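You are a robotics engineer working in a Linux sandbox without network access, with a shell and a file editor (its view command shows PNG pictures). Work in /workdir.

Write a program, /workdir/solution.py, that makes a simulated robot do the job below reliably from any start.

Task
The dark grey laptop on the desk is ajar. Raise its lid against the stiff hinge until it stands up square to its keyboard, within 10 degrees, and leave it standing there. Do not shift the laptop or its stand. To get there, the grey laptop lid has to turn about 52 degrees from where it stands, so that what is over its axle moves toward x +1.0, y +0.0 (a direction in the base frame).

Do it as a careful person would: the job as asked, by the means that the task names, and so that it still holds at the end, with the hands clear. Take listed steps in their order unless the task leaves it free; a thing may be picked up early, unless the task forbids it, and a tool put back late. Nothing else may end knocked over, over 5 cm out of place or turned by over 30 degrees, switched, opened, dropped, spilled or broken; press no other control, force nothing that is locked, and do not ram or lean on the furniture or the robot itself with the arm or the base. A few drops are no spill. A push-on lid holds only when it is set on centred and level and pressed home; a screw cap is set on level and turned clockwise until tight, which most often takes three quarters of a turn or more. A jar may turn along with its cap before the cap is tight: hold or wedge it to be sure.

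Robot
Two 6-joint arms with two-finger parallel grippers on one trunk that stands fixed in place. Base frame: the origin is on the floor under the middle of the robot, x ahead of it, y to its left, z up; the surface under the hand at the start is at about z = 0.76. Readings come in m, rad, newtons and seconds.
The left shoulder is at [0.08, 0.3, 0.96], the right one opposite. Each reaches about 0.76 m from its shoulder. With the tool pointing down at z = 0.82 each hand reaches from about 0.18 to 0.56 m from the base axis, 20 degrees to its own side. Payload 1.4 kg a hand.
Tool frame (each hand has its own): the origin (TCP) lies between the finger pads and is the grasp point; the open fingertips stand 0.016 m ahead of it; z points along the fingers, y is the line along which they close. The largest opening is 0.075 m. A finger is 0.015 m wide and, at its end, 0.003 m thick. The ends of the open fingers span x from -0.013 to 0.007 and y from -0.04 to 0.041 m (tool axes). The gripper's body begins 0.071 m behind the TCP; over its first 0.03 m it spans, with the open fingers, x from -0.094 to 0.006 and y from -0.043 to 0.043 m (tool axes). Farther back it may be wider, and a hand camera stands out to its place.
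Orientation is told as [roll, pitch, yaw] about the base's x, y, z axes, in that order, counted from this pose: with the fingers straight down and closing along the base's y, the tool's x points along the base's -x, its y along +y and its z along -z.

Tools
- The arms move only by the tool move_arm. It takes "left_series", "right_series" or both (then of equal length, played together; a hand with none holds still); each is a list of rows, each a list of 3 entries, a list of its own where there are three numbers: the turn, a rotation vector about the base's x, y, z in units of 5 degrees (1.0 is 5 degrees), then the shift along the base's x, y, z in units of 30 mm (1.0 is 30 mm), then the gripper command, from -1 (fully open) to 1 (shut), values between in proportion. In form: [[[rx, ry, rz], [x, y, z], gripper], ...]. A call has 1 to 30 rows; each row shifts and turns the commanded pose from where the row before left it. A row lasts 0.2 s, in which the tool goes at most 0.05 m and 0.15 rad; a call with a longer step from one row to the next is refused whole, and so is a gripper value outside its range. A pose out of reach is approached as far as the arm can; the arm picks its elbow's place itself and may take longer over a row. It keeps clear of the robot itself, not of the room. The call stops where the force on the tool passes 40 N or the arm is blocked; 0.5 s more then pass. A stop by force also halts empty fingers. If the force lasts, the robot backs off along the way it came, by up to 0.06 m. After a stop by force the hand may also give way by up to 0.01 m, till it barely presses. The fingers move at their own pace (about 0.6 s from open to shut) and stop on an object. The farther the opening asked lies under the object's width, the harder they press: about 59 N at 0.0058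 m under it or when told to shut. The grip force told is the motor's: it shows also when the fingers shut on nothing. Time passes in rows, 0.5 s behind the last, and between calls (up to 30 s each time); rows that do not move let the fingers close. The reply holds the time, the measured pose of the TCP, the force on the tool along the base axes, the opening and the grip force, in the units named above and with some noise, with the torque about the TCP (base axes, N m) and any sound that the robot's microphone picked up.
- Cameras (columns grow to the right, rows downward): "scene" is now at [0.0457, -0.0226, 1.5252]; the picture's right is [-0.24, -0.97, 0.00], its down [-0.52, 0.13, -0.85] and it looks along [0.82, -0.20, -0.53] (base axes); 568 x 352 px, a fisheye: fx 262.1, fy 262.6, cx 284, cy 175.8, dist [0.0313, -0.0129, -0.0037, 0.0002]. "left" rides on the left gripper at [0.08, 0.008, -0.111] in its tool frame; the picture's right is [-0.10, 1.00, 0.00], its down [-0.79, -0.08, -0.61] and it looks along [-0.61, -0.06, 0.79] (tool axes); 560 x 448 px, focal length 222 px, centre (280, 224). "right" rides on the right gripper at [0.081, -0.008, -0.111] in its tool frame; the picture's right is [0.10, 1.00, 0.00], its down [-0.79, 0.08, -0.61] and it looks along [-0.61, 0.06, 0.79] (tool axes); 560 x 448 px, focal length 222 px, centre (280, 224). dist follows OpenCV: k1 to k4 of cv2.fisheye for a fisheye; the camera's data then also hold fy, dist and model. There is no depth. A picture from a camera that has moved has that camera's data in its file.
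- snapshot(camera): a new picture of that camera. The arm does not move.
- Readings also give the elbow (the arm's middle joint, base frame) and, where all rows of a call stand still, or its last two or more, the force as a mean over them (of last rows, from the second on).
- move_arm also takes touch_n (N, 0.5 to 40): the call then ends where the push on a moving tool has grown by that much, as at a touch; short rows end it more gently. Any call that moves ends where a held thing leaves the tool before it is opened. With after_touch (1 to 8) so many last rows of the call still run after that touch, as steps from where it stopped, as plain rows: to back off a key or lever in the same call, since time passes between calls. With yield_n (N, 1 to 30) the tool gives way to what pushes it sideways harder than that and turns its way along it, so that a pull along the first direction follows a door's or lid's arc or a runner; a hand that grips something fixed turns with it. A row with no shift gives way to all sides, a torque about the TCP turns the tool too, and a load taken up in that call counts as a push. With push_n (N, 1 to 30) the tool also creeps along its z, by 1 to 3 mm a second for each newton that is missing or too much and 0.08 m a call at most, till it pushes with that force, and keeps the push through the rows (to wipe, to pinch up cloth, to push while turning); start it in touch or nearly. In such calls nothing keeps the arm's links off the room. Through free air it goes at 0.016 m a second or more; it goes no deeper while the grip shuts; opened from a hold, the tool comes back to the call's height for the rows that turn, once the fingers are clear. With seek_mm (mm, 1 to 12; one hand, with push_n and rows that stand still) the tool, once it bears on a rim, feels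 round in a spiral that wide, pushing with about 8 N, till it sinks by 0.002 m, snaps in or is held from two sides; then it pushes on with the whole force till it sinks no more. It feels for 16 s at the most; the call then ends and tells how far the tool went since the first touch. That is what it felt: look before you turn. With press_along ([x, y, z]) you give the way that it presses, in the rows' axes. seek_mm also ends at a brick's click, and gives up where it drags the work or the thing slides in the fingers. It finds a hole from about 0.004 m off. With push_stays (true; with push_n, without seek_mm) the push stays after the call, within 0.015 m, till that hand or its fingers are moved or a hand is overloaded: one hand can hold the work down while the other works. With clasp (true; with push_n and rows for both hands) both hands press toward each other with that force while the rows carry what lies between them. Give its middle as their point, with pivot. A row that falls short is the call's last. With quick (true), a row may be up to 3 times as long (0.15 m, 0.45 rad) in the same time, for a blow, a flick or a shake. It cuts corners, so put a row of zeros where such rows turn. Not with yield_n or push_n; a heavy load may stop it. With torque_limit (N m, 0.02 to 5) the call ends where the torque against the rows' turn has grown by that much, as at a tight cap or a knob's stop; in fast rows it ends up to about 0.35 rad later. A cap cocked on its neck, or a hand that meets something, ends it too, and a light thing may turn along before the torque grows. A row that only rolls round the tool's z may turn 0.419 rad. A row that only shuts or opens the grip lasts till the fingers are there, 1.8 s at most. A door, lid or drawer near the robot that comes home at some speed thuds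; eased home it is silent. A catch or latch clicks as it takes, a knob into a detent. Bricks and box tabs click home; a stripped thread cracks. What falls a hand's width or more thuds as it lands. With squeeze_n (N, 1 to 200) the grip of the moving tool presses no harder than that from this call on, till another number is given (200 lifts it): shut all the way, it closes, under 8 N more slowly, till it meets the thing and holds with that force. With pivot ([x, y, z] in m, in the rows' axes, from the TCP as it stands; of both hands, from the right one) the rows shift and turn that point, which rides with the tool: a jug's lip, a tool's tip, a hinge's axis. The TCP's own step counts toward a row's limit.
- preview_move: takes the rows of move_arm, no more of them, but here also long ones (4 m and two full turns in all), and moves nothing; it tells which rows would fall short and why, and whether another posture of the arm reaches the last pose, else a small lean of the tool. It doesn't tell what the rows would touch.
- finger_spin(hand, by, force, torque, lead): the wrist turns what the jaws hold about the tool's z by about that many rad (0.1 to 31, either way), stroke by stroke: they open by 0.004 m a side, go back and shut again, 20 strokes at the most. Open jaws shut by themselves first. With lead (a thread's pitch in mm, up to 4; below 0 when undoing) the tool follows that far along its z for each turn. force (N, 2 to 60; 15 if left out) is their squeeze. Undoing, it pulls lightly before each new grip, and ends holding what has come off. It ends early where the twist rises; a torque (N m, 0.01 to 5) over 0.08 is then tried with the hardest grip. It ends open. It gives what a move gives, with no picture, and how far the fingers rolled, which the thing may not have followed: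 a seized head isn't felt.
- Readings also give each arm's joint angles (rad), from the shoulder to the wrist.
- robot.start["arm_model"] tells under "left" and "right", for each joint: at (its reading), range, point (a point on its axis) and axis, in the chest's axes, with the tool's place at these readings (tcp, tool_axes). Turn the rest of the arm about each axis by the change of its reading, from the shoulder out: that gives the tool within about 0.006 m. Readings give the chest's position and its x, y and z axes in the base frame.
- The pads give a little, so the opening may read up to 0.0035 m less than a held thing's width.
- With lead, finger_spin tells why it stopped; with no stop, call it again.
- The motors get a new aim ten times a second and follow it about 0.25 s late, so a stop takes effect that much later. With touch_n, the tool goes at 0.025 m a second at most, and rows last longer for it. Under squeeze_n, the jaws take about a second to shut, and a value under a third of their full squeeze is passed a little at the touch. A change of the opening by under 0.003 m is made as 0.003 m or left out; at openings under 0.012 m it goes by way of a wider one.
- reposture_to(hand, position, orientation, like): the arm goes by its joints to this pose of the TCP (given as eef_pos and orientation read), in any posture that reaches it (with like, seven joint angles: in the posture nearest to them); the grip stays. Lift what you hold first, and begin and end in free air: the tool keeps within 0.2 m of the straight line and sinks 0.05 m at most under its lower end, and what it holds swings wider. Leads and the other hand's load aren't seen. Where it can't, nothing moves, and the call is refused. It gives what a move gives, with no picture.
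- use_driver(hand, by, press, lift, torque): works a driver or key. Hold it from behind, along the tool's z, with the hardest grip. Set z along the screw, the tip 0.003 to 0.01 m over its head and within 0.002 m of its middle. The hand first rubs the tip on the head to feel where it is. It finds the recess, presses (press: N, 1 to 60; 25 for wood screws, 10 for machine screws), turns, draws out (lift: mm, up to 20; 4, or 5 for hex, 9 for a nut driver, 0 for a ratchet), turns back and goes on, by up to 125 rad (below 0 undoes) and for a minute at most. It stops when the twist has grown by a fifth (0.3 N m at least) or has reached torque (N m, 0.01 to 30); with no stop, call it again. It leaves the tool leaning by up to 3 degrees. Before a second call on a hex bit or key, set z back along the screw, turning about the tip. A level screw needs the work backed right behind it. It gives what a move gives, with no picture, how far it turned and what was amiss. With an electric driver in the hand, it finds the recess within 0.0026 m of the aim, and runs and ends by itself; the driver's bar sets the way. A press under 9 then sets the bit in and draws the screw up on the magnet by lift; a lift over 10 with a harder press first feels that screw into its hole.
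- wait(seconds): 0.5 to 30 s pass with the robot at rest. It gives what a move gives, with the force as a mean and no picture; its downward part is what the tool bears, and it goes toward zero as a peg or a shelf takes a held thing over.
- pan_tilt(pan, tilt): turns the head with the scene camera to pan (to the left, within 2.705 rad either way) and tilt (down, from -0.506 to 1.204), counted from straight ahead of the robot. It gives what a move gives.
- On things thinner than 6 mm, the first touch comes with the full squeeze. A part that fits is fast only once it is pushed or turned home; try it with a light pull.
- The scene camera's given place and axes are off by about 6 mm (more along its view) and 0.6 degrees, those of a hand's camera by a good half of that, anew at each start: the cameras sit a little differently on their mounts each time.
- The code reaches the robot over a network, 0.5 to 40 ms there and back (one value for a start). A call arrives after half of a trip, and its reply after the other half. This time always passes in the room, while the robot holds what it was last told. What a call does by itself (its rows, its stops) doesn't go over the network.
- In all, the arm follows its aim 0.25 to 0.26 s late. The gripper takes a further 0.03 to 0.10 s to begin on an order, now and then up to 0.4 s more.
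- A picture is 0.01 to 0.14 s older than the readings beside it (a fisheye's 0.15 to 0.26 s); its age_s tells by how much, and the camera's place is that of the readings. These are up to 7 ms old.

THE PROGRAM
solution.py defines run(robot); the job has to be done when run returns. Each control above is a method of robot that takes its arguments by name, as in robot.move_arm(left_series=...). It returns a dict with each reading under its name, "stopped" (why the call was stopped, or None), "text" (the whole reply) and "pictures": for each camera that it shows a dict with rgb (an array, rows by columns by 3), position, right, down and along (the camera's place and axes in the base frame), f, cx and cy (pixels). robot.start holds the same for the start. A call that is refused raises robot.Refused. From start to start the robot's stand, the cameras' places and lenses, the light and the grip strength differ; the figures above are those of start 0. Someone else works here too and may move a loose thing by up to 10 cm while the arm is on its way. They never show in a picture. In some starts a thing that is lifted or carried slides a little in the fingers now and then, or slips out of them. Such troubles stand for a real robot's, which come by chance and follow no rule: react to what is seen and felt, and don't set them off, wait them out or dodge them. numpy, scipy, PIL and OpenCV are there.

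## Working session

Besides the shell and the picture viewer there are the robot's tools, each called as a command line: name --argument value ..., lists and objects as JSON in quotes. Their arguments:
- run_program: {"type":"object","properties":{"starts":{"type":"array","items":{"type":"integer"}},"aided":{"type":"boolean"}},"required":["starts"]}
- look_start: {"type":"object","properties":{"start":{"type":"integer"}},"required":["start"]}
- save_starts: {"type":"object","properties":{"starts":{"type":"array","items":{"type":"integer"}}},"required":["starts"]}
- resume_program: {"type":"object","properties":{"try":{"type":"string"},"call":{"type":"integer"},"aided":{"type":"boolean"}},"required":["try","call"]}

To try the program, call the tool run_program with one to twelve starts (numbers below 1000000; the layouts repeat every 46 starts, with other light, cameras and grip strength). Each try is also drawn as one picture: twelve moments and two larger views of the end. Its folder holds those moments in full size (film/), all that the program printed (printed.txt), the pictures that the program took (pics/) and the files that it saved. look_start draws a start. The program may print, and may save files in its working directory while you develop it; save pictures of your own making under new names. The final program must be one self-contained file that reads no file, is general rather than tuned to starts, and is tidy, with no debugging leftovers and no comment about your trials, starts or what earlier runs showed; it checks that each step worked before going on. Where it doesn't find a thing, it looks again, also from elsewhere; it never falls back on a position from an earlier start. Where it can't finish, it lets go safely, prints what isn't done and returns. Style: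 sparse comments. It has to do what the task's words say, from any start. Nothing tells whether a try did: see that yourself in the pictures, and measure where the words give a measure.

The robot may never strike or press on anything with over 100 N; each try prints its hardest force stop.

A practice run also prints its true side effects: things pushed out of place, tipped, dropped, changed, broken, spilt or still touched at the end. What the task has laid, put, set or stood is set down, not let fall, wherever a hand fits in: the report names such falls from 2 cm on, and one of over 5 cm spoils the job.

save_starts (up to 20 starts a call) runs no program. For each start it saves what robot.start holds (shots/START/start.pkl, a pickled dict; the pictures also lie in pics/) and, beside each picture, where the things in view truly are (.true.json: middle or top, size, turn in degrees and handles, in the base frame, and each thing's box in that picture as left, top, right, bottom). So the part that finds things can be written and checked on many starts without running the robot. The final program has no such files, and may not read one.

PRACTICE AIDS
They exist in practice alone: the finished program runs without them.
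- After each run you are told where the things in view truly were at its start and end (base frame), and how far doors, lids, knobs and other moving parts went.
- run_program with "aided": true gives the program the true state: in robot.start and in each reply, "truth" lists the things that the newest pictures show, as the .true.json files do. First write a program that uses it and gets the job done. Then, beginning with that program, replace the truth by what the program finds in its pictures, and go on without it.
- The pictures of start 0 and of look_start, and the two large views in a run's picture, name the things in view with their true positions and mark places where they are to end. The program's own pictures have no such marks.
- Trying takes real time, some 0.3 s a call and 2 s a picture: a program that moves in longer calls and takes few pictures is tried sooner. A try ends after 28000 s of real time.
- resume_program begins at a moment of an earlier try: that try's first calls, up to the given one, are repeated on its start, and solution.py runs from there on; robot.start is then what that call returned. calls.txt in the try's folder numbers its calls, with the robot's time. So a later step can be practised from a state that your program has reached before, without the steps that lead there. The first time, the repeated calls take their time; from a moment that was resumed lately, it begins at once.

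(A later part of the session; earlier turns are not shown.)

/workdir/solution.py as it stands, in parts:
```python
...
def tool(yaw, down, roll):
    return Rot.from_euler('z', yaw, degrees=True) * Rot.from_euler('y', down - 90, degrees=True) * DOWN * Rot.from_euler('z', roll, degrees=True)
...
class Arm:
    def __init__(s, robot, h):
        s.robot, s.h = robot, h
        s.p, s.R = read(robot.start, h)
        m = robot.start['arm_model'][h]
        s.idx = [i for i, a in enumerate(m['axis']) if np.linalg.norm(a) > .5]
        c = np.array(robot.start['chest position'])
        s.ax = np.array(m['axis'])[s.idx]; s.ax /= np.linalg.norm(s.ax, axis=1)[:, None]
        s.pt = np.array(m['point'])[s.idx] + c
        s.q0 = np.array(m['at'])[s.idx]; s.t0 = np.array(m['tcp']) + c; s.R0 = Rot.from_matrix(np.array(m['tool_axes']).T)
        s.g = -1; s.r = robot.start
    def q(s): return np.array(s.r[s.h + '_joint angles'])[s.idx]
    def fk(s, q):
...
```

View /workdir/pics/a.png

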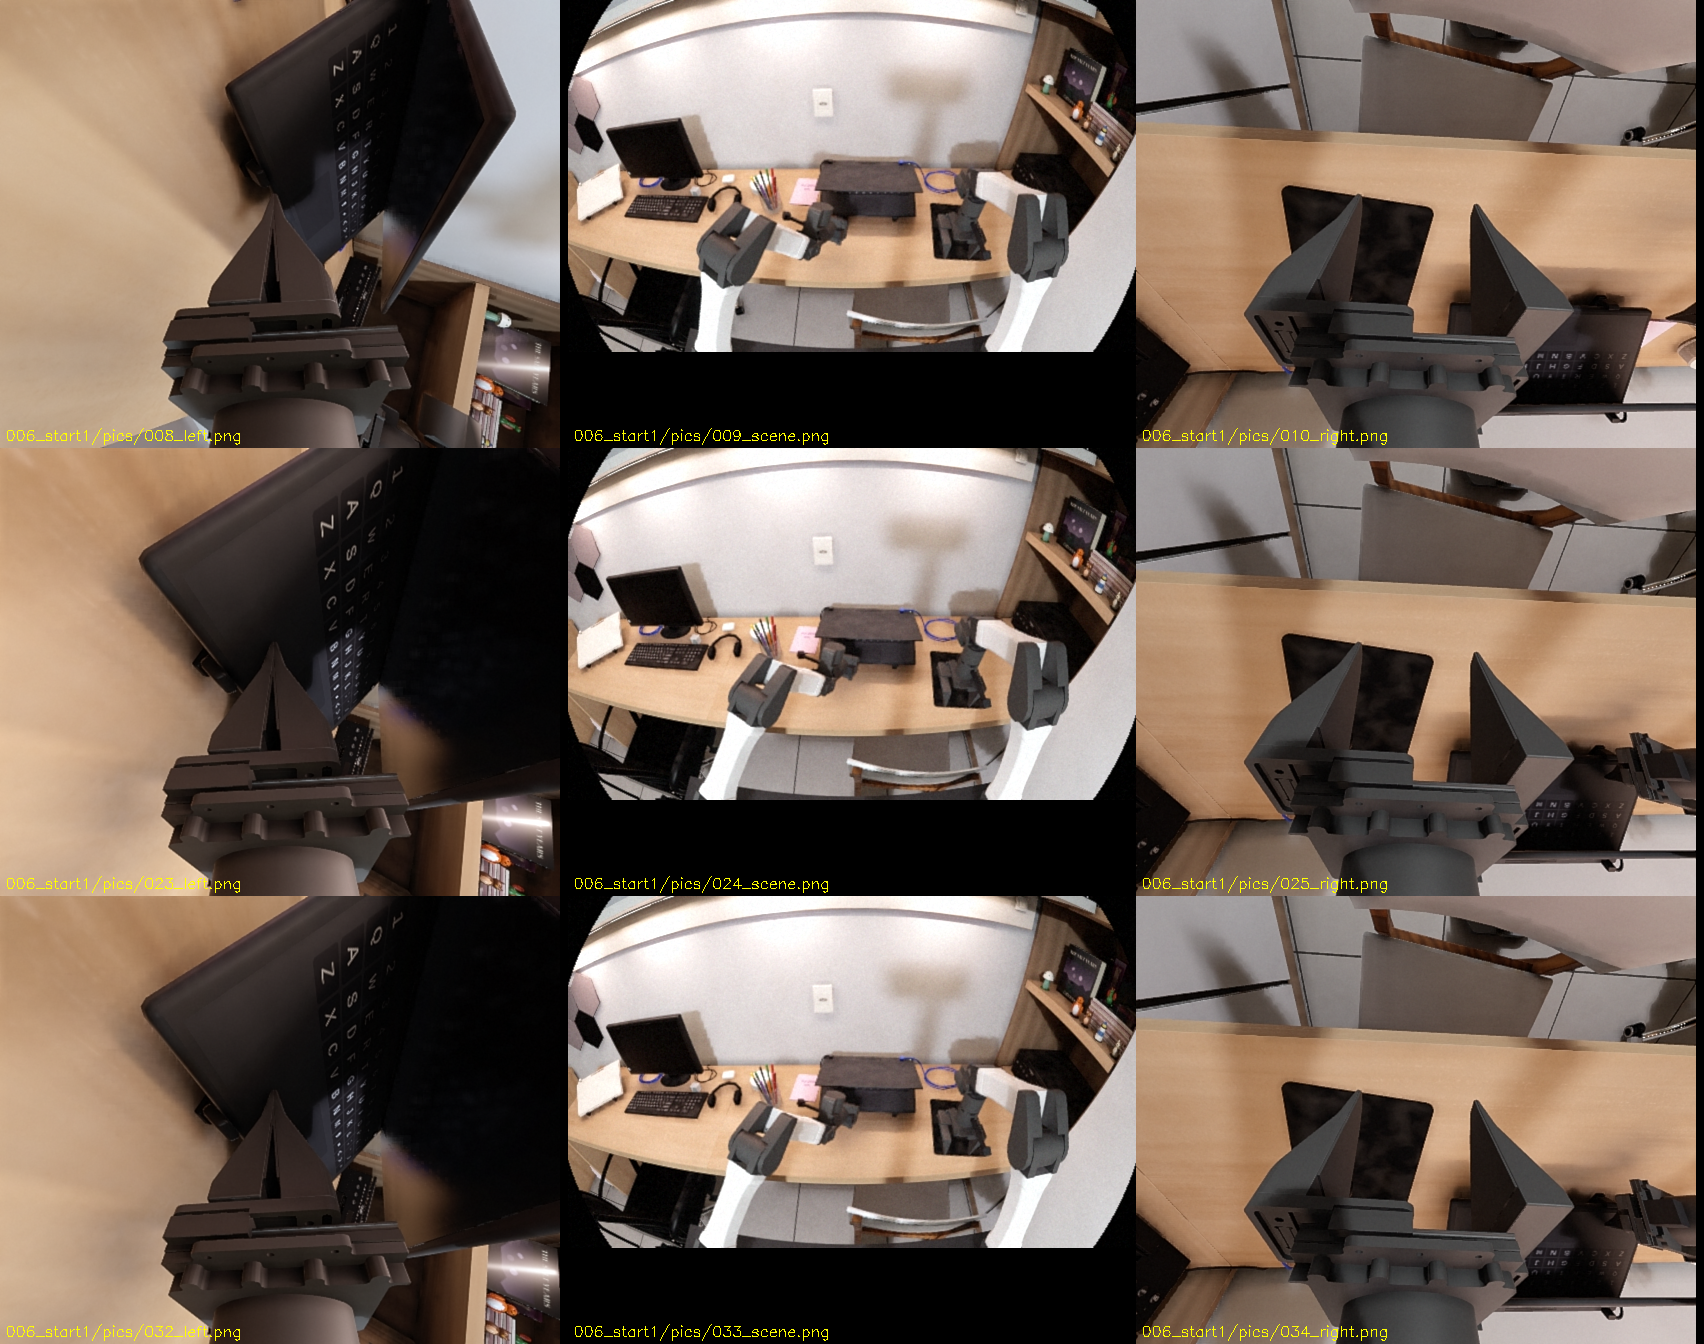

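```bash
cd /workdir; cat > dev/vis.py <<'E'
from dataclasses import dataclass, replace
from itertools import product

import cv2
import numpy as np
from scipy.ndimage import map_coordinates
from scipy.optimize import least_squares
from scipy.spatial.transform import Rotation as Rot

DEG = np.pi / 180
UP = np.array([0.0, 0.0, 1.0])

# The laptop's shape, as (along, across, normal) extents measured from the middle of its hinge.
BASE_BOX = np.array([[-0.0285, 0.1965], [-0.1775, 0.1775], [-0.018, -0.004]])
LID_BOX = np.array([[0.0, 0.1965], [-0.1775, 0.1775], [0.0, 0.006]])
DESK_Z = 0.76
HINGE_HEIGHT = 0.11
STAND_SLOPE = 23 * DEG
GOAL = 90 * DEG
AJAR = GOAL - 52 * DEG


@dataclass
class Laptop:
    """Middle of the hinge, heading, slope of the keyboard and opening of the lid."""
    x: float
    y: float
    z: float
    yaw: float
    slope: float
    opening: float

    @property
    def hinge(self):
        return np.array([self.x, self.y, self.z])

    def vector(self):
        return np.array([self.x, self.y, self.z, self.yaw, self.slope, self.opening])

    def axes(self, opening):
        """Rows: away from the hinge, to the left, and the way a leaf at this opening rises."""
        c, s = np.cos(opening - self.slope), np.sin(opening - self.slope)
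        return Rot.from_euler("z", self.yaw).apply([[-c, 0, s], [0, 1, 0], [s, 0, c]])

    def point(self, opening, along, across, normal=0.0):
        return self.hinge + np.array([along, across, normal]) @ self.axes(opening)

    def boxes(self):
        return [(self.axes(0.0), BASE_BOX), (self.axes(self.opening), LID_BOX)]


def project(pic, points):
    axes = np.array([pic["right"], pic["down"], pic["along"]])
    x, y, z = np.moveaxis((points - np.asarray(pic["position"])) @ axes.T, -1, 0)
    r = np.maximum(np.hypot(x, y), 1e-9)
    t = np.arctan2(r, z)
    if pic.get("model") == "fisheye":
        scale = t * np.polyval([*pic["dist"][::-1], 1.0], t * t) / r
    else:
        scale = 1 / np.maximum(z, 1e-3)
    return np.stack([pic["cx"] + pic["f"] * scale * x,
                     pic["cy"] + pic.get("fy", pic["f"]) * scale * y], -1)


def sample(image, pixels, outside=np.nan):
    return map_coordinates(image, [pixels[..., 1] - 0.5, pixels[..., 0] - 0.5], order=1, cval=outside)


def brightness(pic):
    value = np.asarray(pic["rgb"], np.float32).mean(2)
    return value / np.percentile(value, 75)


def outline(laptop, pic, spacing):
    """Silhouette samples: box index, place in the box's axes, and outward normal in the picture."""
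    boxes = laptop.boxes()
    hulls = [cv2.convexHull(project(pic, laptop.hinge + np.array(list(product(*box))) @ axes)
                            .astype(np.float32)) for axes, box in boxes]
    found = []
    for b, (axes, box) in enumerate(boxes):
        eye = axes @ (pic["position"] - laptop.hinge)
        faces_eye = np.stack([eye < box[:, 0], eye > box[:, 1]], 1)
        middle = project(pic, laptop.hinge + box.mean(1) @ axes)
        for run, i, j in product((0, 1), repeat=3):
            if faces_eye[1 - run, i] == faces_eye[2, j]:
                continue
            steps = np.arange(box[run, 0] + 0.008, box[run, 1] - 0.006, spacing)
            local = np.zeros((len(steps), 3))
            local[:, run], local[:, 1 - run], local[:, 2] = steps, box[1 - run, i], box[2, j]
            world = laptop.hinge + local @ axes
            pixels = project(pic, world)
            normals = (project(pic, world + 1e-3 * axes[run]) - pixels)[:, ::-1] * [1, -1]
            normals /= np.linalg.norm(normals, axis=1, keepdims=True)
            normals *= np.sign(((pixels - middle) * normals).sum(1, keepdims=True))
            found += [(b, p, n) for p, px, n in zip(local, pixels, normals)
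                      if cv2.pointPolygonTest(hulls[1 - b], tuple(px + 2 * n), True) < -1.5]
    return tuple(np.array(column) for column in zip(*found))


def place(laptop, index, local):
    axes = np.array([axes for axes, _ in laptop.boxes()])
    return laptop.hinge + np.einsum("ni,nij->nj", local, axes[index])


def search(pic, hidden):
    """The place on the desk where the laptop's shape best matches a dark patch on a light ground."""
    light = np.clip((cv2.GaussianBlur(brightness(pic), (0, 0), 1.0) - 0.4) / 0.25, 0, 1)
    light[hidden > 0] = 0.5
    shifts = np.array(list(product(np.arange(-0.2, 0.2, 0.015), np.arange(-0.45, 0.45, 0.015), [0.0])))
    best = (-np.inf, None)
    for yaw, opening in product(np.arange(-24, 25, 8) * DEG, AJAR + np.array([-15, 0, 15]) * DEG):
        guess = Laptop(0.8, 0.0, DESK_Z + HINGE_HEIGHT, yaw, STAND_SLOPE, opening)
        index, local, normals = outline(guess, pic, 0.025)
        pixels = project(pic, place(guess, index, local) + shifts[:, None])
        inner = (pixels + pixels.mean(1, keepdims=True)) / 2
        score = (sample(light, pixels + 4 * normals, 0.5) - sample(light, pixels - 4 * normals, 0.5)
                 - sample(light, inner, 0.5)).mean(1)
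        k = score.argmax()
        if score[k] > best[0]:
            best = (score[k], replace(guess, x=guess.x + shifts[k, 0], y=guess.y + shifts[k, 1]))
    return best[1]


def find_edges(value, hidden, pixels, normals, reach):
    """Distance along each normal to the strongest dark-to-light step, and whether there is one."""
    offsets = np.arange(-reach, reach + 0.01, 0.25)
    line = pixels[:, None] + offsets[:, None] * normals[:, None]
    inside, outside = sample(value, line - normals[:, None]), sample(value, line + normals[:, None])
    rise = np.nan_to_num(outside - inside) * (inside < 0.6)
    peak = rise.argmax(1)
    strength = rise.max(1)
    weight = np.maximum(rise - 0.6 * strength[:, None], 0) * (np.abs(offsets - offsets[peak, None]) < 1.6)
    distance = (weight * offsets).sum(1) / np.maximum(weight.sum(1), 1e-9)
    visible = sample(hidden, pixels, 1.0) < 0.5
    return distance, visible & (strength > 0.08) & (np.abs(offsets[peak]) < reach), visible


def refine(pic, hidden, guess, spread):
    """Fit the silhouette to the picture's edges. Returns the laptop and the share of matched outline."""
    value = brightness(pic)
    laptop = guess
    for reach in (7, 5, 3, 3):
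        index, local, normals = outline(laptop, pic, 0.005)
        pixels = project(pic, place(laptop, index, local))
        distance, good, visible = find_edges(value, hidden, pixels, normals, reach)
        if good.sum() < 40:
            return guess, 0.0

        def misfit(v):
            moved = project(pic, place(Laptop(*v), index, local)) - pixels
            return ((moved * normals).sum(1) - distance)[good]

        def residuals(v):
            e = misfit(v)
            return np.r_[np.sign(e) * np.sqrt(np.log1p((e / 0.6) ** 2)), 3 * (v - guess.vector()) / spread]

        laptop = Laptop(*least_squares(residuals, laptop.vector(), x_scale=spread).x)
    return laptop, (np.abs(misfit(laptop.vector())) < 1.2).sum() / visible.sum()
E
cat > dev/tvis.py <<'E'
import sys,pickle,json,time
sys.path.insert(0,'/workdir/dev')
from vis import *
np.set_printoptions(precision=1,suppress=True,linewidth=200)
def draw(pic,L,hidden=None,z=5):
    i,l,n=outline(L,pic,0.01); px=project(pic,place(L,i,l)); c=px.mean(0).astype(int)
    im=np.ascontiguousarray(pic['rgb'][:,:,::-1]).copy()
    if hidden is not None: im[hidden>0,1]=np.minimum(im[hidden>0,1].astype(int)+40,255)
    im=cv2.copyMakeBorder(im,100,100,100,100,0)
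    o=c-[80,60]; im=cv2.resize(im[o[1]+100:o[1]+220,o[0]+100:o[0]+260],None,fx=z,fy=z,interpolation=cv2.INTER_CUBIC)
    for p in px: cv2.circle(im,tuple(((p-o)*z).round().astype(int).tolist()),1,(0,255,0),-1)
    return im
if __name__=='__main__':
  E=[];ims=[]
  for s in range(60):
    pic=pickle.load(open(f'/workdir/shots/{s}/start.pkl','rb'))['pictures']['scene']
    T=[x for x in json.load(open(f'/workdir/shots/{s}/pics/000_scene.true.json'))['things'] if x['name']=='grey laptop lid'][0]
    hid=np.zeros(pic['rgb'].shape[:2],np.float32)
    t=time.time(); g=search(pic,hid); t1=time.time()
    L,q=refine(pic,hid,g,np.array([.1,.1,float(sys.argv[1]),.5,float(sys.argv[2])*DEG,30*DEG]))
    tv=np.r_[T['pivot'],-1.8*DEG,23*DEG,38*DEG]; sc=np.array([1e3]*3+[1/DEG]*3)
    e=(L.vector()-tv)*sc; E.append(e)
    if len(sys.argv)>3: print(s,(g.vector()-tv)*sc,e,round(q,2),round(t1-t,2),round(time.time()-t1,2))
    if s<6: ims.append(draw(pic,L,z=4))
  print(np.mean(E,0),np.std(E,0),np.abs(E).max(0))
  cv2.imwrite('/workdir/pics/a.png',np.vstack([np.hstack(ims[:3]),np.hstack(ims[3:6])]))
E
python3 dev/tvis.py 0.1 20; python3 dev/tvis.py 0.005 1 v
```

```text
[ 5.1 -0.5 -6.1 -0.2 -1.1 -0.7] [6.7 7.4 8.3 0.4 0.4 0.3] [21.8 15.8 27.1  1.4  2.1  1.4]
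0 [-16.    4.    0.    1.8   0.   -0. ] [-6.3  5.3  0.7 -0.5 -0.4  0. ] 0.93 0.29 0.05
1 [ -1.   -1.    0.    1.8   0.  -15. ] [18.1  0.4 -2.5 -0.1 -0.3 -0.5] 0.88 0.3 0.05
2 [-16.    9.    0.    1.8   0.   -0. ] [ 3.8  5.9 -3.6 -0.7 -0.2 -0.3] 0.91 0.29 0.05
3 [14.   4.   0.   1.8  0.  -0. ] [22.1  4.7 -1.5 -0.3 -0.5 -0.5] 0.86 0.3 0.05
4 [ -1.  -16.    0.   -6.2   0.   -0. ] [10.3 -3.4 -6.  -0.7 -0.4 -0.3] 0.89 0.3 0.05
5 [-16.    9.    0.    1.8   0.   -0. ] [ 2.8  1.7 -6.7  0.3 -0.  -1.3] 0.73 0.29 0.06
6 [-16.  -11.    0.    1.8   0.   -0. ] [-2.2 -9.2 -9.7 -0.5 -0.7 -0.5] 0.93 0.29 0.05
7 [-16.   -1.    0.    1.8   0.   -0. ] [  2.9 -10.3  -5.1   0.1  -0.5  -0.3] 0.92 0.29 0.04
8 [-1.  -6.   0.   1.8  0.  -0. ] [ 6.5 -4.9 -0.7  0.3 -0.3 -0.3] 0.91 0.3 0.04
9 [-16.    4.    0.    1.8   0.   -0. ] [  7.8   0.2 -10.7   1.5  -0.5  -0.7] 0.94 0.29 0.07
10 [-31.   -1.    0.    1.8   0.  -15. ] [-14.1   1.8 -10.1   0.1  -0.4  -0.2] 0.86 0.29 0.06
11 [-1.  24.   0.   1.8  0.  -0. ] [ 7.1 13.8 -7.2 -0.2 -0.3 -0.6] 0.89 0.29 0.05
12 [-31.  -11.    0.    1.8   0.   -0. ] [ -6.  -10.5 -11.7  -0.3  -0.7  -1.3] 0.89 0.28 0.05
13 [-31.   -1.    0.    1.8   0.   -0. ] [ -4.1  -3.  -16.    0.3  -0.8  -2.9] 0.86 0.29 0.1
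14 [-16.    9.    0.    1.8   0.   -0. ] [ 4.7  0.8 -5.8 -0.2 -0.6 -0.2] 0.89 0.28 0.05
15 [-16.  -11.    0.    1.8   0.   -0. ] [  3.1 -11.4  -0.9  -0.6  -0.3  -0.1] 0.92 0.29 0.04
16 [-1.  14.   0.   1.8  0.  -0. ] [12.3  5.4 -9.2  0.2  0.  -1.3] 0.79 0.29 0.06
17 [-16.   -6.    0.    1.8   0.   -0. ] [-1.  -5.8 -6.4  0.3 -0.4 -0.3] 0.93 0.29 0.05
18 [-1.   4.   0.   1.8  0.  -0. ] [ 5.2  1.2 -5.1 -0.1 -0.3 -0.3] 0.93 0.28 0.05
19 [-16.   14.    0.    1.8   0.   -0. ] [-0.   8.1 -0.2 -0.  -0.6  0.3] 0.89 0.29 0.04
20 [-1.  -6.   0.   1.8  0.  -0. ] [ 7.7 -8.1 -2.5 -0.2 -0.3 -0.3] 0.92 0.29 0.04
21 [-16.  -11.    0.   -6.2   0.   -0. ] [ 6.6 -5.3 -2.7 -0.3 -0.6 -0.5] 0.92 0.28 0.05
22 [-31.  -16.    0.    1.8   0.  -15. ] [ -0.3 -13.5 -15.4  -0.1  -0.7  -2.9] 0.91 0.29 0.06
23 [-1.  -6.   0.  -6.2  0.  -0. ] [14.2 -0.1  2.4 -0.5 -0.3 -0.3] 0.85 0.29 0.05
24 [-1.   4.   0.   1.8  0.  -0. ] [ 3.4  0.5  3.3 -0.5 -0.4  0. ] 0.82 0.29 0.04
25 [-16.   -1.    0.    1.8   0.   -0. ] [ 0.9 -2.8 -6.   0.1 -0.3 -0.1] 0.86 0.29 0.05
26 [-1.   9.   0.   1.8  0.  -0. ] [11.9  2.1 -3.7 -0.6 -0.5 -0.5] 0.88 0.29 0.04
27 [-1.   4.   0.   1.8  0.  -0. ] [ 2.5  2.2  4.8 -0.4 -0.3  0. ] 0.91 0.3 0.04
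28 [-16.   14.    0.    1.8   0.   -0. ] [ 5.5 10.  -4.8 -0.2 -0.3 -0.1] 0.89 0.3 0.05
29 [-1.  -6.   0.   1.8  0.  -0. ] [ 6.1 -5.3 -4.5 -0.5 -0.4 -0.4] 0.89 0.29 0.04
30 [-16.    4.    0.    1.8   0.   -0. ] [ 5.8 -1.3 -9.  -0.4 -0.6 -0.8] 0.85 0.3 0.06
31 [-16.   -1.    0.   -6.2   0.   -0. ] [ 2.8  4.5 -2.5 -0.5 -0.2 -0.1] 0.92 0.3 0.05
32 [-16.   -6.    0.    1.8   0.   -0. ] [ -5.1 -11.8   1.7   0.2  -0.5  -0.1] 0.9 0.32 0.04
33 [-31.   14.    0.    1.8   0.   -0. ] [ -2.3   9.9 -13.5   0.8  -0.7  -0.4] 0.89 0.31 0.07
34 [-16.   -6.    0.    1.8   0.   -0. ] [  7.4  -9.9 -14.6   0.4  -0.7  -2.4] 0.9 0.3 0.06
35 [-16.   -6.    0.    1.8   0.   -0. ] [ 1.3 -7.6 -9.2 -0.2 -0.3 -0.8] 0.89 0.3 0.06
36 [-31.    9.    0.    1.8   0.   -0. ] [ -4.7   5.  -12.8   0.3  -0.6  -1.6] 0.86 0.3 0.05
37 [-1.   9.   0.   1.8  0.  -0. ] [ 9.7  0.2  1.9 -0.1 -0.3 -0.1] 0.9 0.3 0.04
38 [-16.   -6.    0.   -6.2   0.   -0. ] [ 1.2 -2.5 -5.6 -0.9 -0.7 -0.2] 0.89 0.3 0.05
39 [14.   9.   0.   1.8  0.  -0. ] [12.8  7.2 10.8 -0.5  0.  -0.2] 0.91 0.3 0.05
40 [-1.  -6.   0.   1.8  0.  -0. ] [  6.  -14.6   7.8  -0.8  -0.1  -0.1] 0.93 0.3 0.04
41 [-1.  -6.   0.   1.8  0.  -0. ] [ 5.7 -9.6  2.6  0.5 -0.1 -0.4] 0.92 0.29 0.04
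42 [-31.   -6.    0.    1.8   0.   -0. ] [-16.   -9.3  -2.6  -0.3  -0.6  -0.1] 0.92 0.3 0.04
43 [-1.   9.   0.   1.8  0.  -0. ] [15.8 -2.  -6.5 -0.5 -0.4 -0.7] 0.89 0.3 0.05
44 [-1.   9.   0.   1.8  0.  -0. ] [ 9.5  7.1  3.2 -0.2 -0.3 -0.2] 0.88 0.3 0.04
45 [ -1.    9.    0.    1.8   0.  -15. ] [11.5 10.6 -8.  -0.5 -0.5 -0.4] 0.88 0.3 0.06
46 [-1.   4.   0.   1.8  0.  -0. ] [ 6.2  2.1  1.6  0.7 -0.3 -0.5] 0.88 0.3 0.04
47 [-1.  14.   0.   1.8  0.  -0. ] [ 5.5  5.3  0.2  0.1 -0.2  0.1] 0.88 0.3 0.04
48 [-1.  -6.   0.   1.8  0.  -0. ] [ 9.9 -6.  -7.2 -0.8 -0.2 -0.3] 0.88 0.3 0.05
49 [-31.  -11.    0.   -6.2   0.  -15. ] [ -4.5  -1.9 -11.6  -0.3  -1.   -2. ] 0.9 0.3 0.06
50 [-1.  14.   0.   1.8  0.  -0. ] [-0.3  6.4  3.2 -0.1 -0.2  0. ] 0.92 0.3 0.04
51 [-16.   -6.    0.    1.8   0.   -0. ] [ -0.4 -10.5  -1.8  -0.2  -0.4  -0.3] 0.89 0.29 0.04
52 [-31.    4.    0.    1.8   0.   -0. ] [ -6.3  -3.9 -14.   -0.1  -0.6  -1. ] 0.89 0.3 0.07
53 [-16.   14.    0.    1.8   0.   -0. ] [ 8.6  5.1 -8.  -0.  -0.3 -0.5] 0.85 0.28 0.05
54 [-16.   24.    0.    1.8   0.   -0. ] [ 4.9 14.9 -8.5 -0.1 -0.6 -0.5] 0.88 0.28 0.06
55 [-16.    4.    0.    1.8   0.   -0. ] [ 5.6  2.8 -8.3  0.8 -0.5 -0.7] 0.88 0.28 0.06
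56 [-1.  29.   0.   1.8  0.  -0. ] [ 7.2 15.8 -2.6  0.1 -0.5 -0.1] 0.88 0.29 0.04
57 [-16.   -6.    0.    1.8   0.   -0. ] [ 2.1 -3.1 -6.4 -0.3 -0.5 -0.3] 0.9 0.29 0.05
58 [-1.  19.   0.   1.8  0.  -0. ] [ 0.5 13.2  4.3 -0.2 -0.4  0.1] 0.91 0.3 0.04
59 [-16.   -1.    0.    1.8   0.   -0. ] [-0.7 -3.  -3.7 -1.1 -0.4 -0. ] 0.88 0.28 0.04
[ 3.9 -0.3 -4.4 -0.1 -0.4 -0.5] [6.9 7.4 5.8 0.4 0.2 0.7] [22.1 15.8 16.   1.5  1.   2.9]
```

View /workdir/pics/a.png

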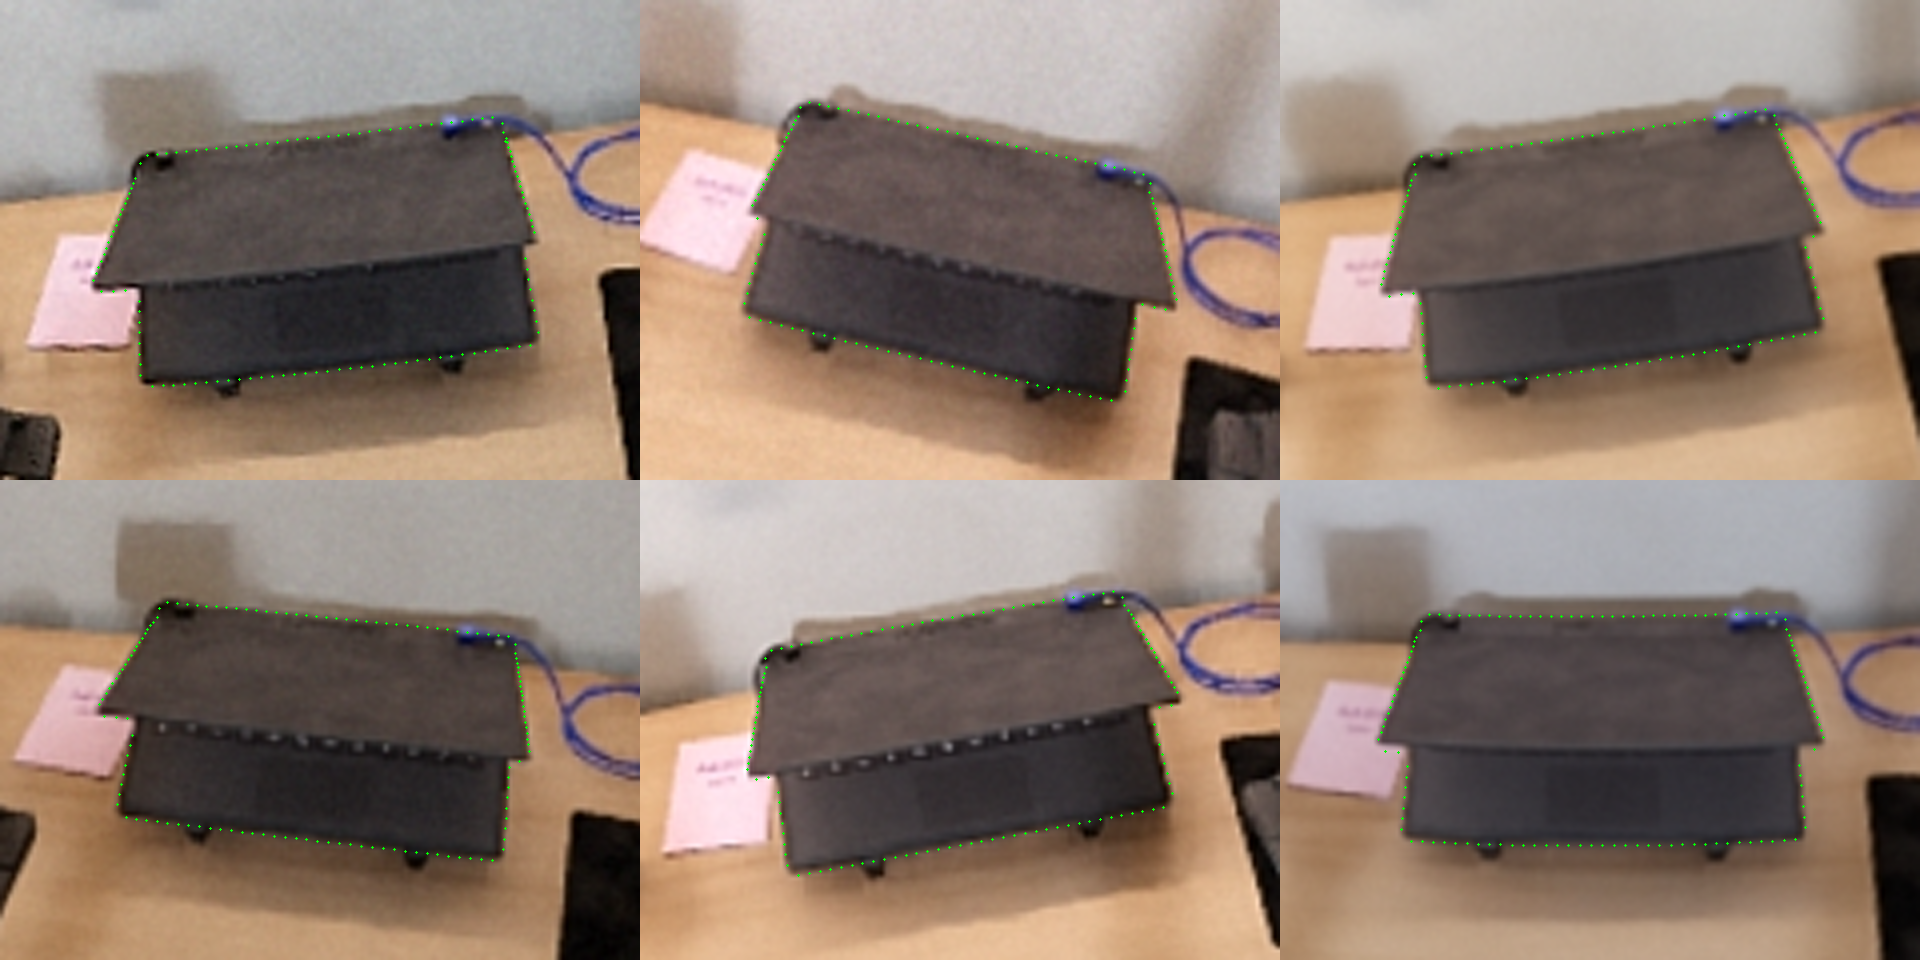

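```bash
cd /workdir; cat > dev/ctl.py <<'E'


# Joint springs (N m/rad) and dry friction (N m), shoulder to wrist.
STIFFNESS = np.array([80.0, 80.0, 80.0, 10.0, 10.0, 10.0])
FRICTION = np.array([0.3, 0.8, 0.6, 0.1, 0.05, 0.05])
OPEN, SHUT = -1.0, 1.0
DROOP = 0.014
HOLD_FORCE = 16.0
MAX_LIFT_FORCE = 18.0
ARC_STEP = 0.011


class Trouble(Exception):
    pass


class Arm:
    def __init__(self, robot, hand):
        self.robot, self.hand, self.reading = robot, hand, robot.start
        self.side = 1 if hand == "left" else -1
        model, chest = robot.start["arm_model"][hand], np.array(robot.start["chest position"])
        self.used = np.linalg.norm(model["axis"], axis=1) > 0.5
        self.joint_axes = np.array(model["axis"])[self.used]
        self.joint_points = np.array(model["point"])[self.used] + chest
        self.limits = np.array(model["range"])[self.used]
        self.home = np.array(model["at"])[self.used]
        self.home_tcp = np.array(model["tcp"]) + chest
        self.home_turn = Rot.from_matrix(np.transpose(model["tool_axes"]))
        self.aim = self.home.copy()
        self.grip = OPEN
        self.tip = np.zeros(3)

    @property
    def joints(self):
        return np.array(self.reading[self.hand + "_joint angles"])[self.used]

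    def chain(self, q):
        turn, shift, axes, points = Rot.identity(), np.zeros(3), [], []
        for axis, point, angle in zip(self.joint_axes, self.joint_points, q - self.home):
            axes.append(turn.apply(axis))
            points.append(turn.apply(point) + shift)
            turn = turn * Rot.from_rotvec(axis * angle)
            shift = points[-1] - turn.apply(point)
        return turn.apply(self.home_tcp) + shift, turn * self.home_turn, np.array(axes), np.array(points)

    def pose(self, q):
        tcp, turn, _, _ = self.chain(q)
        return tcp + turn.apply(self.tip), turn

    def jacobian(self, q):
        tcp, turn, axes, points = self.chain(q)
        return np.hstack([np.cross(axes, tcp + turn.apply(self.tip) - points), axes]).T

    def solve(self, tip, turn, near):
        def error(q):
            at, facing = self.pose(q)
            return np.r_[at - tip, 0.03 * (facing * turn.inv()).as_rotvec()]
        low, high = self.limits.T + [[0.03], [-0.03]]
        low[2] = 0.6
        q = least_squares(error, np.clip(near, low, high), bounds=(low, high)).x
        if np.linalg.norm(error(q)) > 0.01:
            raise Trouble(f"the {self.hand} hand cannot reach far enough")
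        return q

    def follow(self, path):
        rows = []
        tcp, turn = self.chain(self.aim)[:2]
        for q in path:
            next_tcp, next_turn = self.chain(q)[:2]
            shift, spin = next_tcp - tcp, (next_turn * turn.inv()).as_rotvec()
            n = 1 + int(max(np.linalg.norm(shift) / 0.04, np.linalg.norm(spin) / 0.14))
            rows += [[(spin / n / (5 * DEG)).tolist(), (shift / n / 0.03).tolist(), self.grip]] * n
            tcp, turn = next_tcp, next_turn
        for first in range(0, len(rows), 30):
            self.reading = self.robot.move_arm(**{self.hand + "_series": rows[first:first + 30]})
            if self.reading["stopped"]:
                self.aim = self.joints
                raise Trouble(f"the {self.hand} arm was stopped: {self.reading['stopped']}")
        self.aim = path[-1]

    def move(self, tip, turn, pace=0.02):
        at, facing = self.pose(self.aim)
        spin = (turn * facing.inv()).as_rotvec()
        n = 1 + int(max(np.linalg.norm(tip - at) / pace, np.linalg.norm(spin) / 0.12))
        path = [self.aim]
        for s in np.arange(1, n + 1) / n:
            path.append(self.solve(at + s * (tip - at), Rot.from_rotvec(s * spin) * facing, path[-1]))
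        self.follow(path[1:])

    def push(self, q, force, rows, torque=0.0):
        goal = q + (self.jacobian(q)[:3].T @ force + torque) / STIFFNESS
        self.follow(np.linspace(self.aim, goal, rows + 1)[1:])

    def pressure(self, way):
        bend = self.jacobian(self.joints)[:3].T @ way / STIFFNESS
        return (self.aim - self.joints) @ (STIFFNESS * bend) / (bend @ (STIFFNESS * bend))

    def touch(self, way, travel):
        start = self.pose(self.joints)[0]
        for _ in range(12):
            before = self.pose(self.joints)[0]
            self.push(self.joints, 3.0 * way, 4)
            after = self.pose(self.joints)[0]
            if np.linalg.norm(after - before) < 0.003:
                return True
            if (after - start) @ way > travel:
                break
        return False


def facing(yaw, pitch, roll):
    return Rot.from_euler("ZYZ", [yaw, 90 * DEG + pitch, roll])


def arm_mask(pic, arms):
    mask = np.zeros(pic["rgb"].shape[:2], np.float32)
    for arm in arms:
        tcp, turn, _, points = arm.chain(arm.joints)
        balls = [(p, 0.055) for a, b in zip(points[1:], points[2:]) for p in np.linspace(a, b, 8)]
        balls += [(tcp + turn.apply(p), r) for p, r in
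                  (([0, 0, 0], 0.055), ([-0.04, 0, -0.08], 0.08), ([0.08, 0, -0.11], 0.045))]
        for centre, radius in balls:
            size = 1.1 * pic["f"] * radius / np.linalg.norm(centre - pic["position"])
            cv2.circle(mask, tuple(project(pic, centre).round().astype(int).tolist()), round(size), 1.0, -1)
    return mask


def run(robot):
    left, right = Arm(robot, "left"), Arm(robot, "right")
    robot.pan_tilt(pan=0.0, tilt=0.72)
    robot.wait(seconds=0.5)
    pic = robot.snapshot(camera="scene")["pictures"]["scene"]
    hidden = arm_mask(pic, [left, right])
    seen, match = refine(pic, hidden, search(pic, hidden), np.array([.1, .1, .1, .5, 1 * DEG, 30 * DEG]))
    print(seen, match)
    laptop = replace(seen, z=DESK_Z + HINGE_HEIGHT)
    lifter, holder = (left, right) if laptop.y > 0 else (right, left)
    roll = holder.side * 90 * DEG
    holder.tip, holder.grip = np.array([0, 0, 0.016]), SHUT
    lifter.tip = np.array([0, lifter.side * 0.0375, 0.016])

    def look(opening):
        pic = robot.snapshot(camera="scene")["pictures"]["scene"]
        fit, match = refine(pic, arm_mask(pic, [left, right]), replace(seen, opening=opening), np.array([.02, .02, .001, .1, .1 * DEG, 30 * DEG]))
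        print("look", (fit.vector() - seen.vector()).round(4), fit.opening / DEG, match)
        return fit.opening

    hold_turn = facing(laptop.yaw - holder.side * 33 * DEG, 24 * DEG, roll)
    hold_at = laptop.point(0.0, 0.155, holder.side * 0.10) + (DROOP + 0.015) * UP
    lift_turn = lambda opening: facing(laptop.yaw - lifter.side * 15 * DEG, -(3 * DEG + 0.15 * (opening - AJAR)), roll)
    radius = 0.163
    across = lifter.side * 0.025
    lift_at = laptop.point(laptop.opening, radius, across) + (DROOP - 0.025) * UP
    back = -hold_turn.apply([0, 0, 1])
    for arm in (holder, lifter):
        at, turn = arm.pose(arm.aim)
        arm.move(at + 0.08 * UP, turn)
    holder.move(hold_at + 0.13 * back + 0.04 * UP, hold_turn)
    lifter.move(lift_at + [-0.12, lifter.side * 0.04, 0.02], lift_turn(laptop.opening))
    look(laptop.opening)
    robot.snapshot(camera=holder.hand); robot.snapshot(camera=lifter.hand)
    holder.move(hold_at + 0.07 * back * [1, 1, 0], hold_turn)
    holder.move(hold_at, hold_turn, 0.012)
    print("touch", holder.touch(-UP, 0.05))
    holder.push(holder.joints, -HOLD_FORCE * UP, 8)
    lifter.move(lift_at + [-0.07, 0, 0], lift_turn(laptop.opening))
    lifter.move(lift_at, lift_turn(laptop.opening), 0.012)
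    robot.snapshot(camera=holder.hand); robot.snapshot(camera=lifter.hand)
    print("touch", lifter.touch(laptop.axes(laptop.opening)[2], 0.05))
    robot.snapshot(camera=lifter.hand)
    tip = lifter.pose(lifter.joints)[0]
    hinge = tip - radius * laptop.axes(laptop.opening)[0]
    print("hinge", hinge)

    def polar():
        a, b, c = laptop.axes(0.0) @ (lifter.pose(lifter.joints)[0] - hinge)
        return np.hypot(a, c), np.arctan2(c, a)

    def swing(goal, stride):
        for _ in range(60):
            r, angle = polar()
            if angle > goal - 1 * DEG:
                return stride
            q = lifter.joints
            on_arc = lambda a: lifter.solve(hinge + r * laptop.axes(a)[0], lift_turn(a), q)
            rate = (on_arc(angle + 0.02) - on_arc(angle)) / (0.02 * r)
            friction = FRICTION * np.tanh(3 * rate)
            force = (STIFFNESS * (lifter.aim - q) - friction) @ rate
            print(f"   r {r:.4f} angle {angle/DEG:.1f} force {force:.1f} stride {stride:.4f}", rate.round(1), (STIFFNESS * (lifter.aim - q)).round(2))
            force += 1.2 * (1 - stride / ARC_STEP)
            if force > MAX_LIFT_FORCE:
                raise Trouble("stuck")
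            to = min(angle + stride / r, goal)
            lifter.push(on_arc(to), force * laptop.axes(to)[2], 2, friction)
            stride = np.clip((polar()[1] - angle) * r, 0, ARC_STEP)

    stride = swing(GOAL - 10 * DEG, 0.0)
    opening = look(polar()[1])
    swing(polar()[1] + GOAL - opening, stride)
    look(GOAL)
    robot.snapshot(camera=holder.hand); robot.snapshot(camera=lifter.hand)
    lifter.push(lifter.joints, -1.0 * laptop.axes(GOAL)[2], 4)
    at, turn = lifter.pose(lifter.aim)
    lifter.move(at - 0.03 * laptop.axes(GOAL)[2], turn, 0.01)
    lifter.move(np.array([0.5, lifter.side * 0.28, 1.0]), turn)
    holder.push(holder.joints, 2 * UP, 8)
    holder.move(hold_at + 0.13 * back + 0.04 * UP, hold_turn)
    holder.move(np.array([0.5, holder.side * 0.28, 1.0]), hold_turn)
    look(GOAL)
E
cat > dev/shim.py <<'E'


import pickle as _pickle
np.set_printoptions(precision=4, suppress=True, linewidth=200)
_run = run
class _Spy:
    def __init__(s, robot): s._r = robot; s.log = []
    def __getattr__(s, n):
        f = getattr(s._r, n)
        if n not in ("move_arm", "snapshot", "wait", "pan_tilt"): return f
        def g(**k):
            r = f(**k)
            s.log.append((n, k, r))
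            if n == "move_arm":
                h = "left" if "left_series" in k else "right"
                T = {t["name"]: t for t in r.get("truth", [])}
                l = T.get("grey laptop lid"); b = T.get("grey laptop")
                print(f"[{len(s.log)}]", h[0], r["clock"], r[h + "_eef_pos"], r[h + "_wrist_force"], r["stopped"] or "",
                      (l["now"], l["pivot"], l["axis"][0]) if l else "", (b["centre"], b["tilt"]) if b else "")
            return r
        return g
def run(robot):
    spy = _Spy(robot)
    try: _run(spy)
    finally: _pickle.dump((robot.start, spy.log), open("log.pkl", "wb"))
E
cat dev/vis.py dev/ctl.py dev/shim.py > solution.py; python3 -c "
import solution as s, numpy as np
import sys; sys.path.insert(0,'dev'); import base
print(s.facing(-.4,.5,np.pi/2).as_matrix(), base.tool(np.degrees(-.4),np.degrees(.5),90).as_matrix())"
```

```text
[[ 0.3894  0.4416  0.8083]
 [ 0.9211 -0.1867 -0.3417]
 [-0.      0.8776 -0.4794]] [[ 0.3894  0.4416  0.8083]
 [ 0.9211 -0.1867 -0.3417]
 [-0.      0.8776 -0.4794]]
```

run_program --starts '[1]' --aided true

```text
start 1: the program crashed; ended at 45 s after 40 calls; force stops 0; side effects: grey laptop stand was pushed out of place; grey laptop is still touched; grey laptop lid is still touched; picture: runs/007_start1/film.png
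truly, at the start (base frame, m): grey laptop lid middle [0.718, -0.056, 0.898], turned to 38.0 degrees (shut 0.0, open 100.0); mouse pad middle [0.578, -0.378, 0.762], turned -98.0 degrees; computer mouse middle [0.615, -0.417, 0.781], turned -100.0 degrees; fineliner pen middle [0.666, 0.314, 0.844], turned 179.0 degrees; fineliner pen middle [0.671, 0.298, 0.841], turned -145.0 degrees; fineliner pen middle [0.671, 0.332, 0.847], turned 143.0 degrees; fineliner pen middle [0.685, 0.286, 0.85], turned -109.0 degrees; pen cup middle [0.695, 0.314, 0.807], turned -90.0 degrees; fineliner pen middle [0.719, 0.331, 0.844], turned 35.0 degrees; fineliner pen middle [0.725, 0.314, 0.847], turned -1.0 degrees; headset middle [0.731, 0.53, 0.781], turned -80.0 degrees; grey laptop power key middle [0.792, -0.211, 0.86], slid to -0.0 (shut 0.0, open 0.002); notepad middle [0.782, 0.19, 0.763], turned -96.0 degrees; grey laptop middle [0.738, -0.057, 0.827], turned -92.0 degrees; laptop stand middle [0.728, -0.056, 0.809], turned -92.0 degrees; round speaker middle [0.805, 0.385, 0.78], turned -90.0 degrees
truly, at the end (base frame, m): grey laptop lid middle [0.82, -0.047, 0.947], turned to 73.8 degrees (shut 0.0, open 100.0); laptop stand middle [0.795, -0.052, 0.809], turned -78.0 degrees; grey laptop middle [0.807, -0.05, 0.828], turned -77.0 degrees; notepad middle [0.782, 0.19, 0.763], turned -96.0 degrees; grey laptop power key middle [0.898, -0.186, 0.861], slid to -0.0 (shut 0.0, open 0.002); fineliner pen middle [0.685, 0.286, 0.85], turned -109.0 degrees; fineliner pen middle [0.671, 0.298, 0.841], turned -145.0 degrees; pen cup middle [0.695, 0.314, 0.807], turned -90.0 degrees; fineliner pen middle [0.666, 0.314, 0.844], turned 179.0 degrees; fineliner pen middle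 [0.725, 0.314, 0.847], turned -1.0 degrees; fineliner pen middle [0.671, 0.332, 0.847], turned 143.0 degrees; fineliner pen middle [0.719, 0.331, 0.844], turned 35.0 degrees; round speaker middle [0.805, 0.385, 0.78], turned -90.0 degrees; network cable middle [0.855, -0.399, 0.771]; mouse pad middle [0.578, -0.378, 0.762], turned -98.0 degrees
truly, parts that move: grey laptop lid turns from 0 (shut) to 100 (open) degrees: 38 at the start, 37.8 to 73.8 on the way, 73.8 at the end; grey laptop power key slides from 0 (shut) to 2 (open) mm: -0 at the start, -0 to -0 on the way, -0 at the end
-0.01) ([0.745, -0.056, 0.827], 23)
   r 0.1607 angle 54.6 force 14.6 stride 0.0110 [-0.3  0.  -3.1  2.2 -0.3 -0. ] [-1.86 -8.22 -7.42 -3.11  0.37  0.39]
[33] r 39.6 [0.682, -0.0922, 1.0135] [-8.3, 1.0, -12.0]  (59.7, [0.818, -0.055, 0.87], -0.01) ([0.745, -0.056, 0.827], 23)
   r 0.1611 angle 60.0 force 14.8 stride 0.0110 [-0.4  0.5 -3.7  2.3 -0.4  0. ] [-2.1  -7.3  -7.47 -3.02  0.55  0.34]
[34] r 40.5 [0.6928, -0.0992, 1.0325] [-4.7, 2.2, -10.9]  (65.1, [0.831, -0.048, 0.871], -0.09) ([0.759, -0.055, 0.827], 23)
   r 0.1642 angle 67.8 force 13.2 stride 0.0110 [-0.4  1.3 -4.6  2.4 -0.4  0. ] [-1.88 -5.85 -6.7  -2.77  0.56  0.31]
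[35] r 41.5 [0.7074, -0.1013, 1.0397] [-12.7, -0.6, -7.1]  (68.6, [0.839, -0.046, 0.871], -0.13) ([0.768, -0.055, 0.828], 23)
   r 0.1605 angle 73.3 force 11.3 stride 0.0110 [-0.4  1.9 -5.3  2.5 -0.4  0. ] [-1.77 -4.43 -5.62 -2.32  0.54  0.23]
[36] r 42.4 [0.7219, -0.1024, 1.041] [-19.8, -2.1, -3.8]  (69.1, [0.852, -0.042, 0.871], -0.17) ([0.781, -0.054, 0.828], 23)
   r 0.1525 angle 77.8 force 9.0 stride 0.0110 [-0.4  2.4 -6.   2.7 -0.4  0. ] [-1.53 -3.28 -4.52 -1.86  0.48  0.17]
[37] r 43.4 [0.7304, -0.1018, 1.0408] [-14.0, -1.5, -3.2]  (69.3, [0.861, -0.039, 0.871], -0.19) ([0.79, -0.052, 0.828], 23)
look [ 0.0168  0.0143  0.      0.1858 -0.      0.6186] 73.53068291879497 0.8373983739837398
   r 0.1476 angle 80.8 force 12.8 stride 0.0079 [-0.4  2.8 -6.5  2.8 -0.4  0.1] [-1.28 -1.83 -4.2  -1.27  0.33  0.17]
[39] r 44.4 [0.7423, -0.1036, 1.0428] [-20.1, -1.9, -5.0]  (69.6, [0.872, -0.035, 0.871], -0.21) ([0.801, -0.051, 0.828], 23)
   r 0.1438 angle 85.6 force 15.7 stride 0.0110 [-0.4  3.4 -7.5  3.  -0.4  0.1] [-2.28 -3.06 -5.02 -1.47  0.59  0.22]
[40] r 45.4 [0.7566, -0.1042, 1.0504] [-8.9, 2.0, -6.2]  (73.8, [0.877, -0.034, 0.871], -0.22) ([0.807, -0.05, 0.828], 23)
   r 0.1452 angle 92.4 force 22.5 stride 0.0110 [-0.4  4.4 -9.   3.6 -0.4  0.1] [-3.04 -2.05 -4.98 -1.38  0.86  0.18]
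Traceback (most recent call last):
  File "solution.py", line 391, in run
    try: _run(spy)
         ~~~~^^^^^
  File "solution.py", line 357, in run
    swing(polar()[1] + GOAL - opening, stride)
    ~~~~~^^^^^^^^^^^^^^^^^^^^^^^^^^^^^^^^^^^^^
  File "solution.py", line 350, in swing
    raise Trouble("stuck")
<run_path>.Trouble: stuck
```

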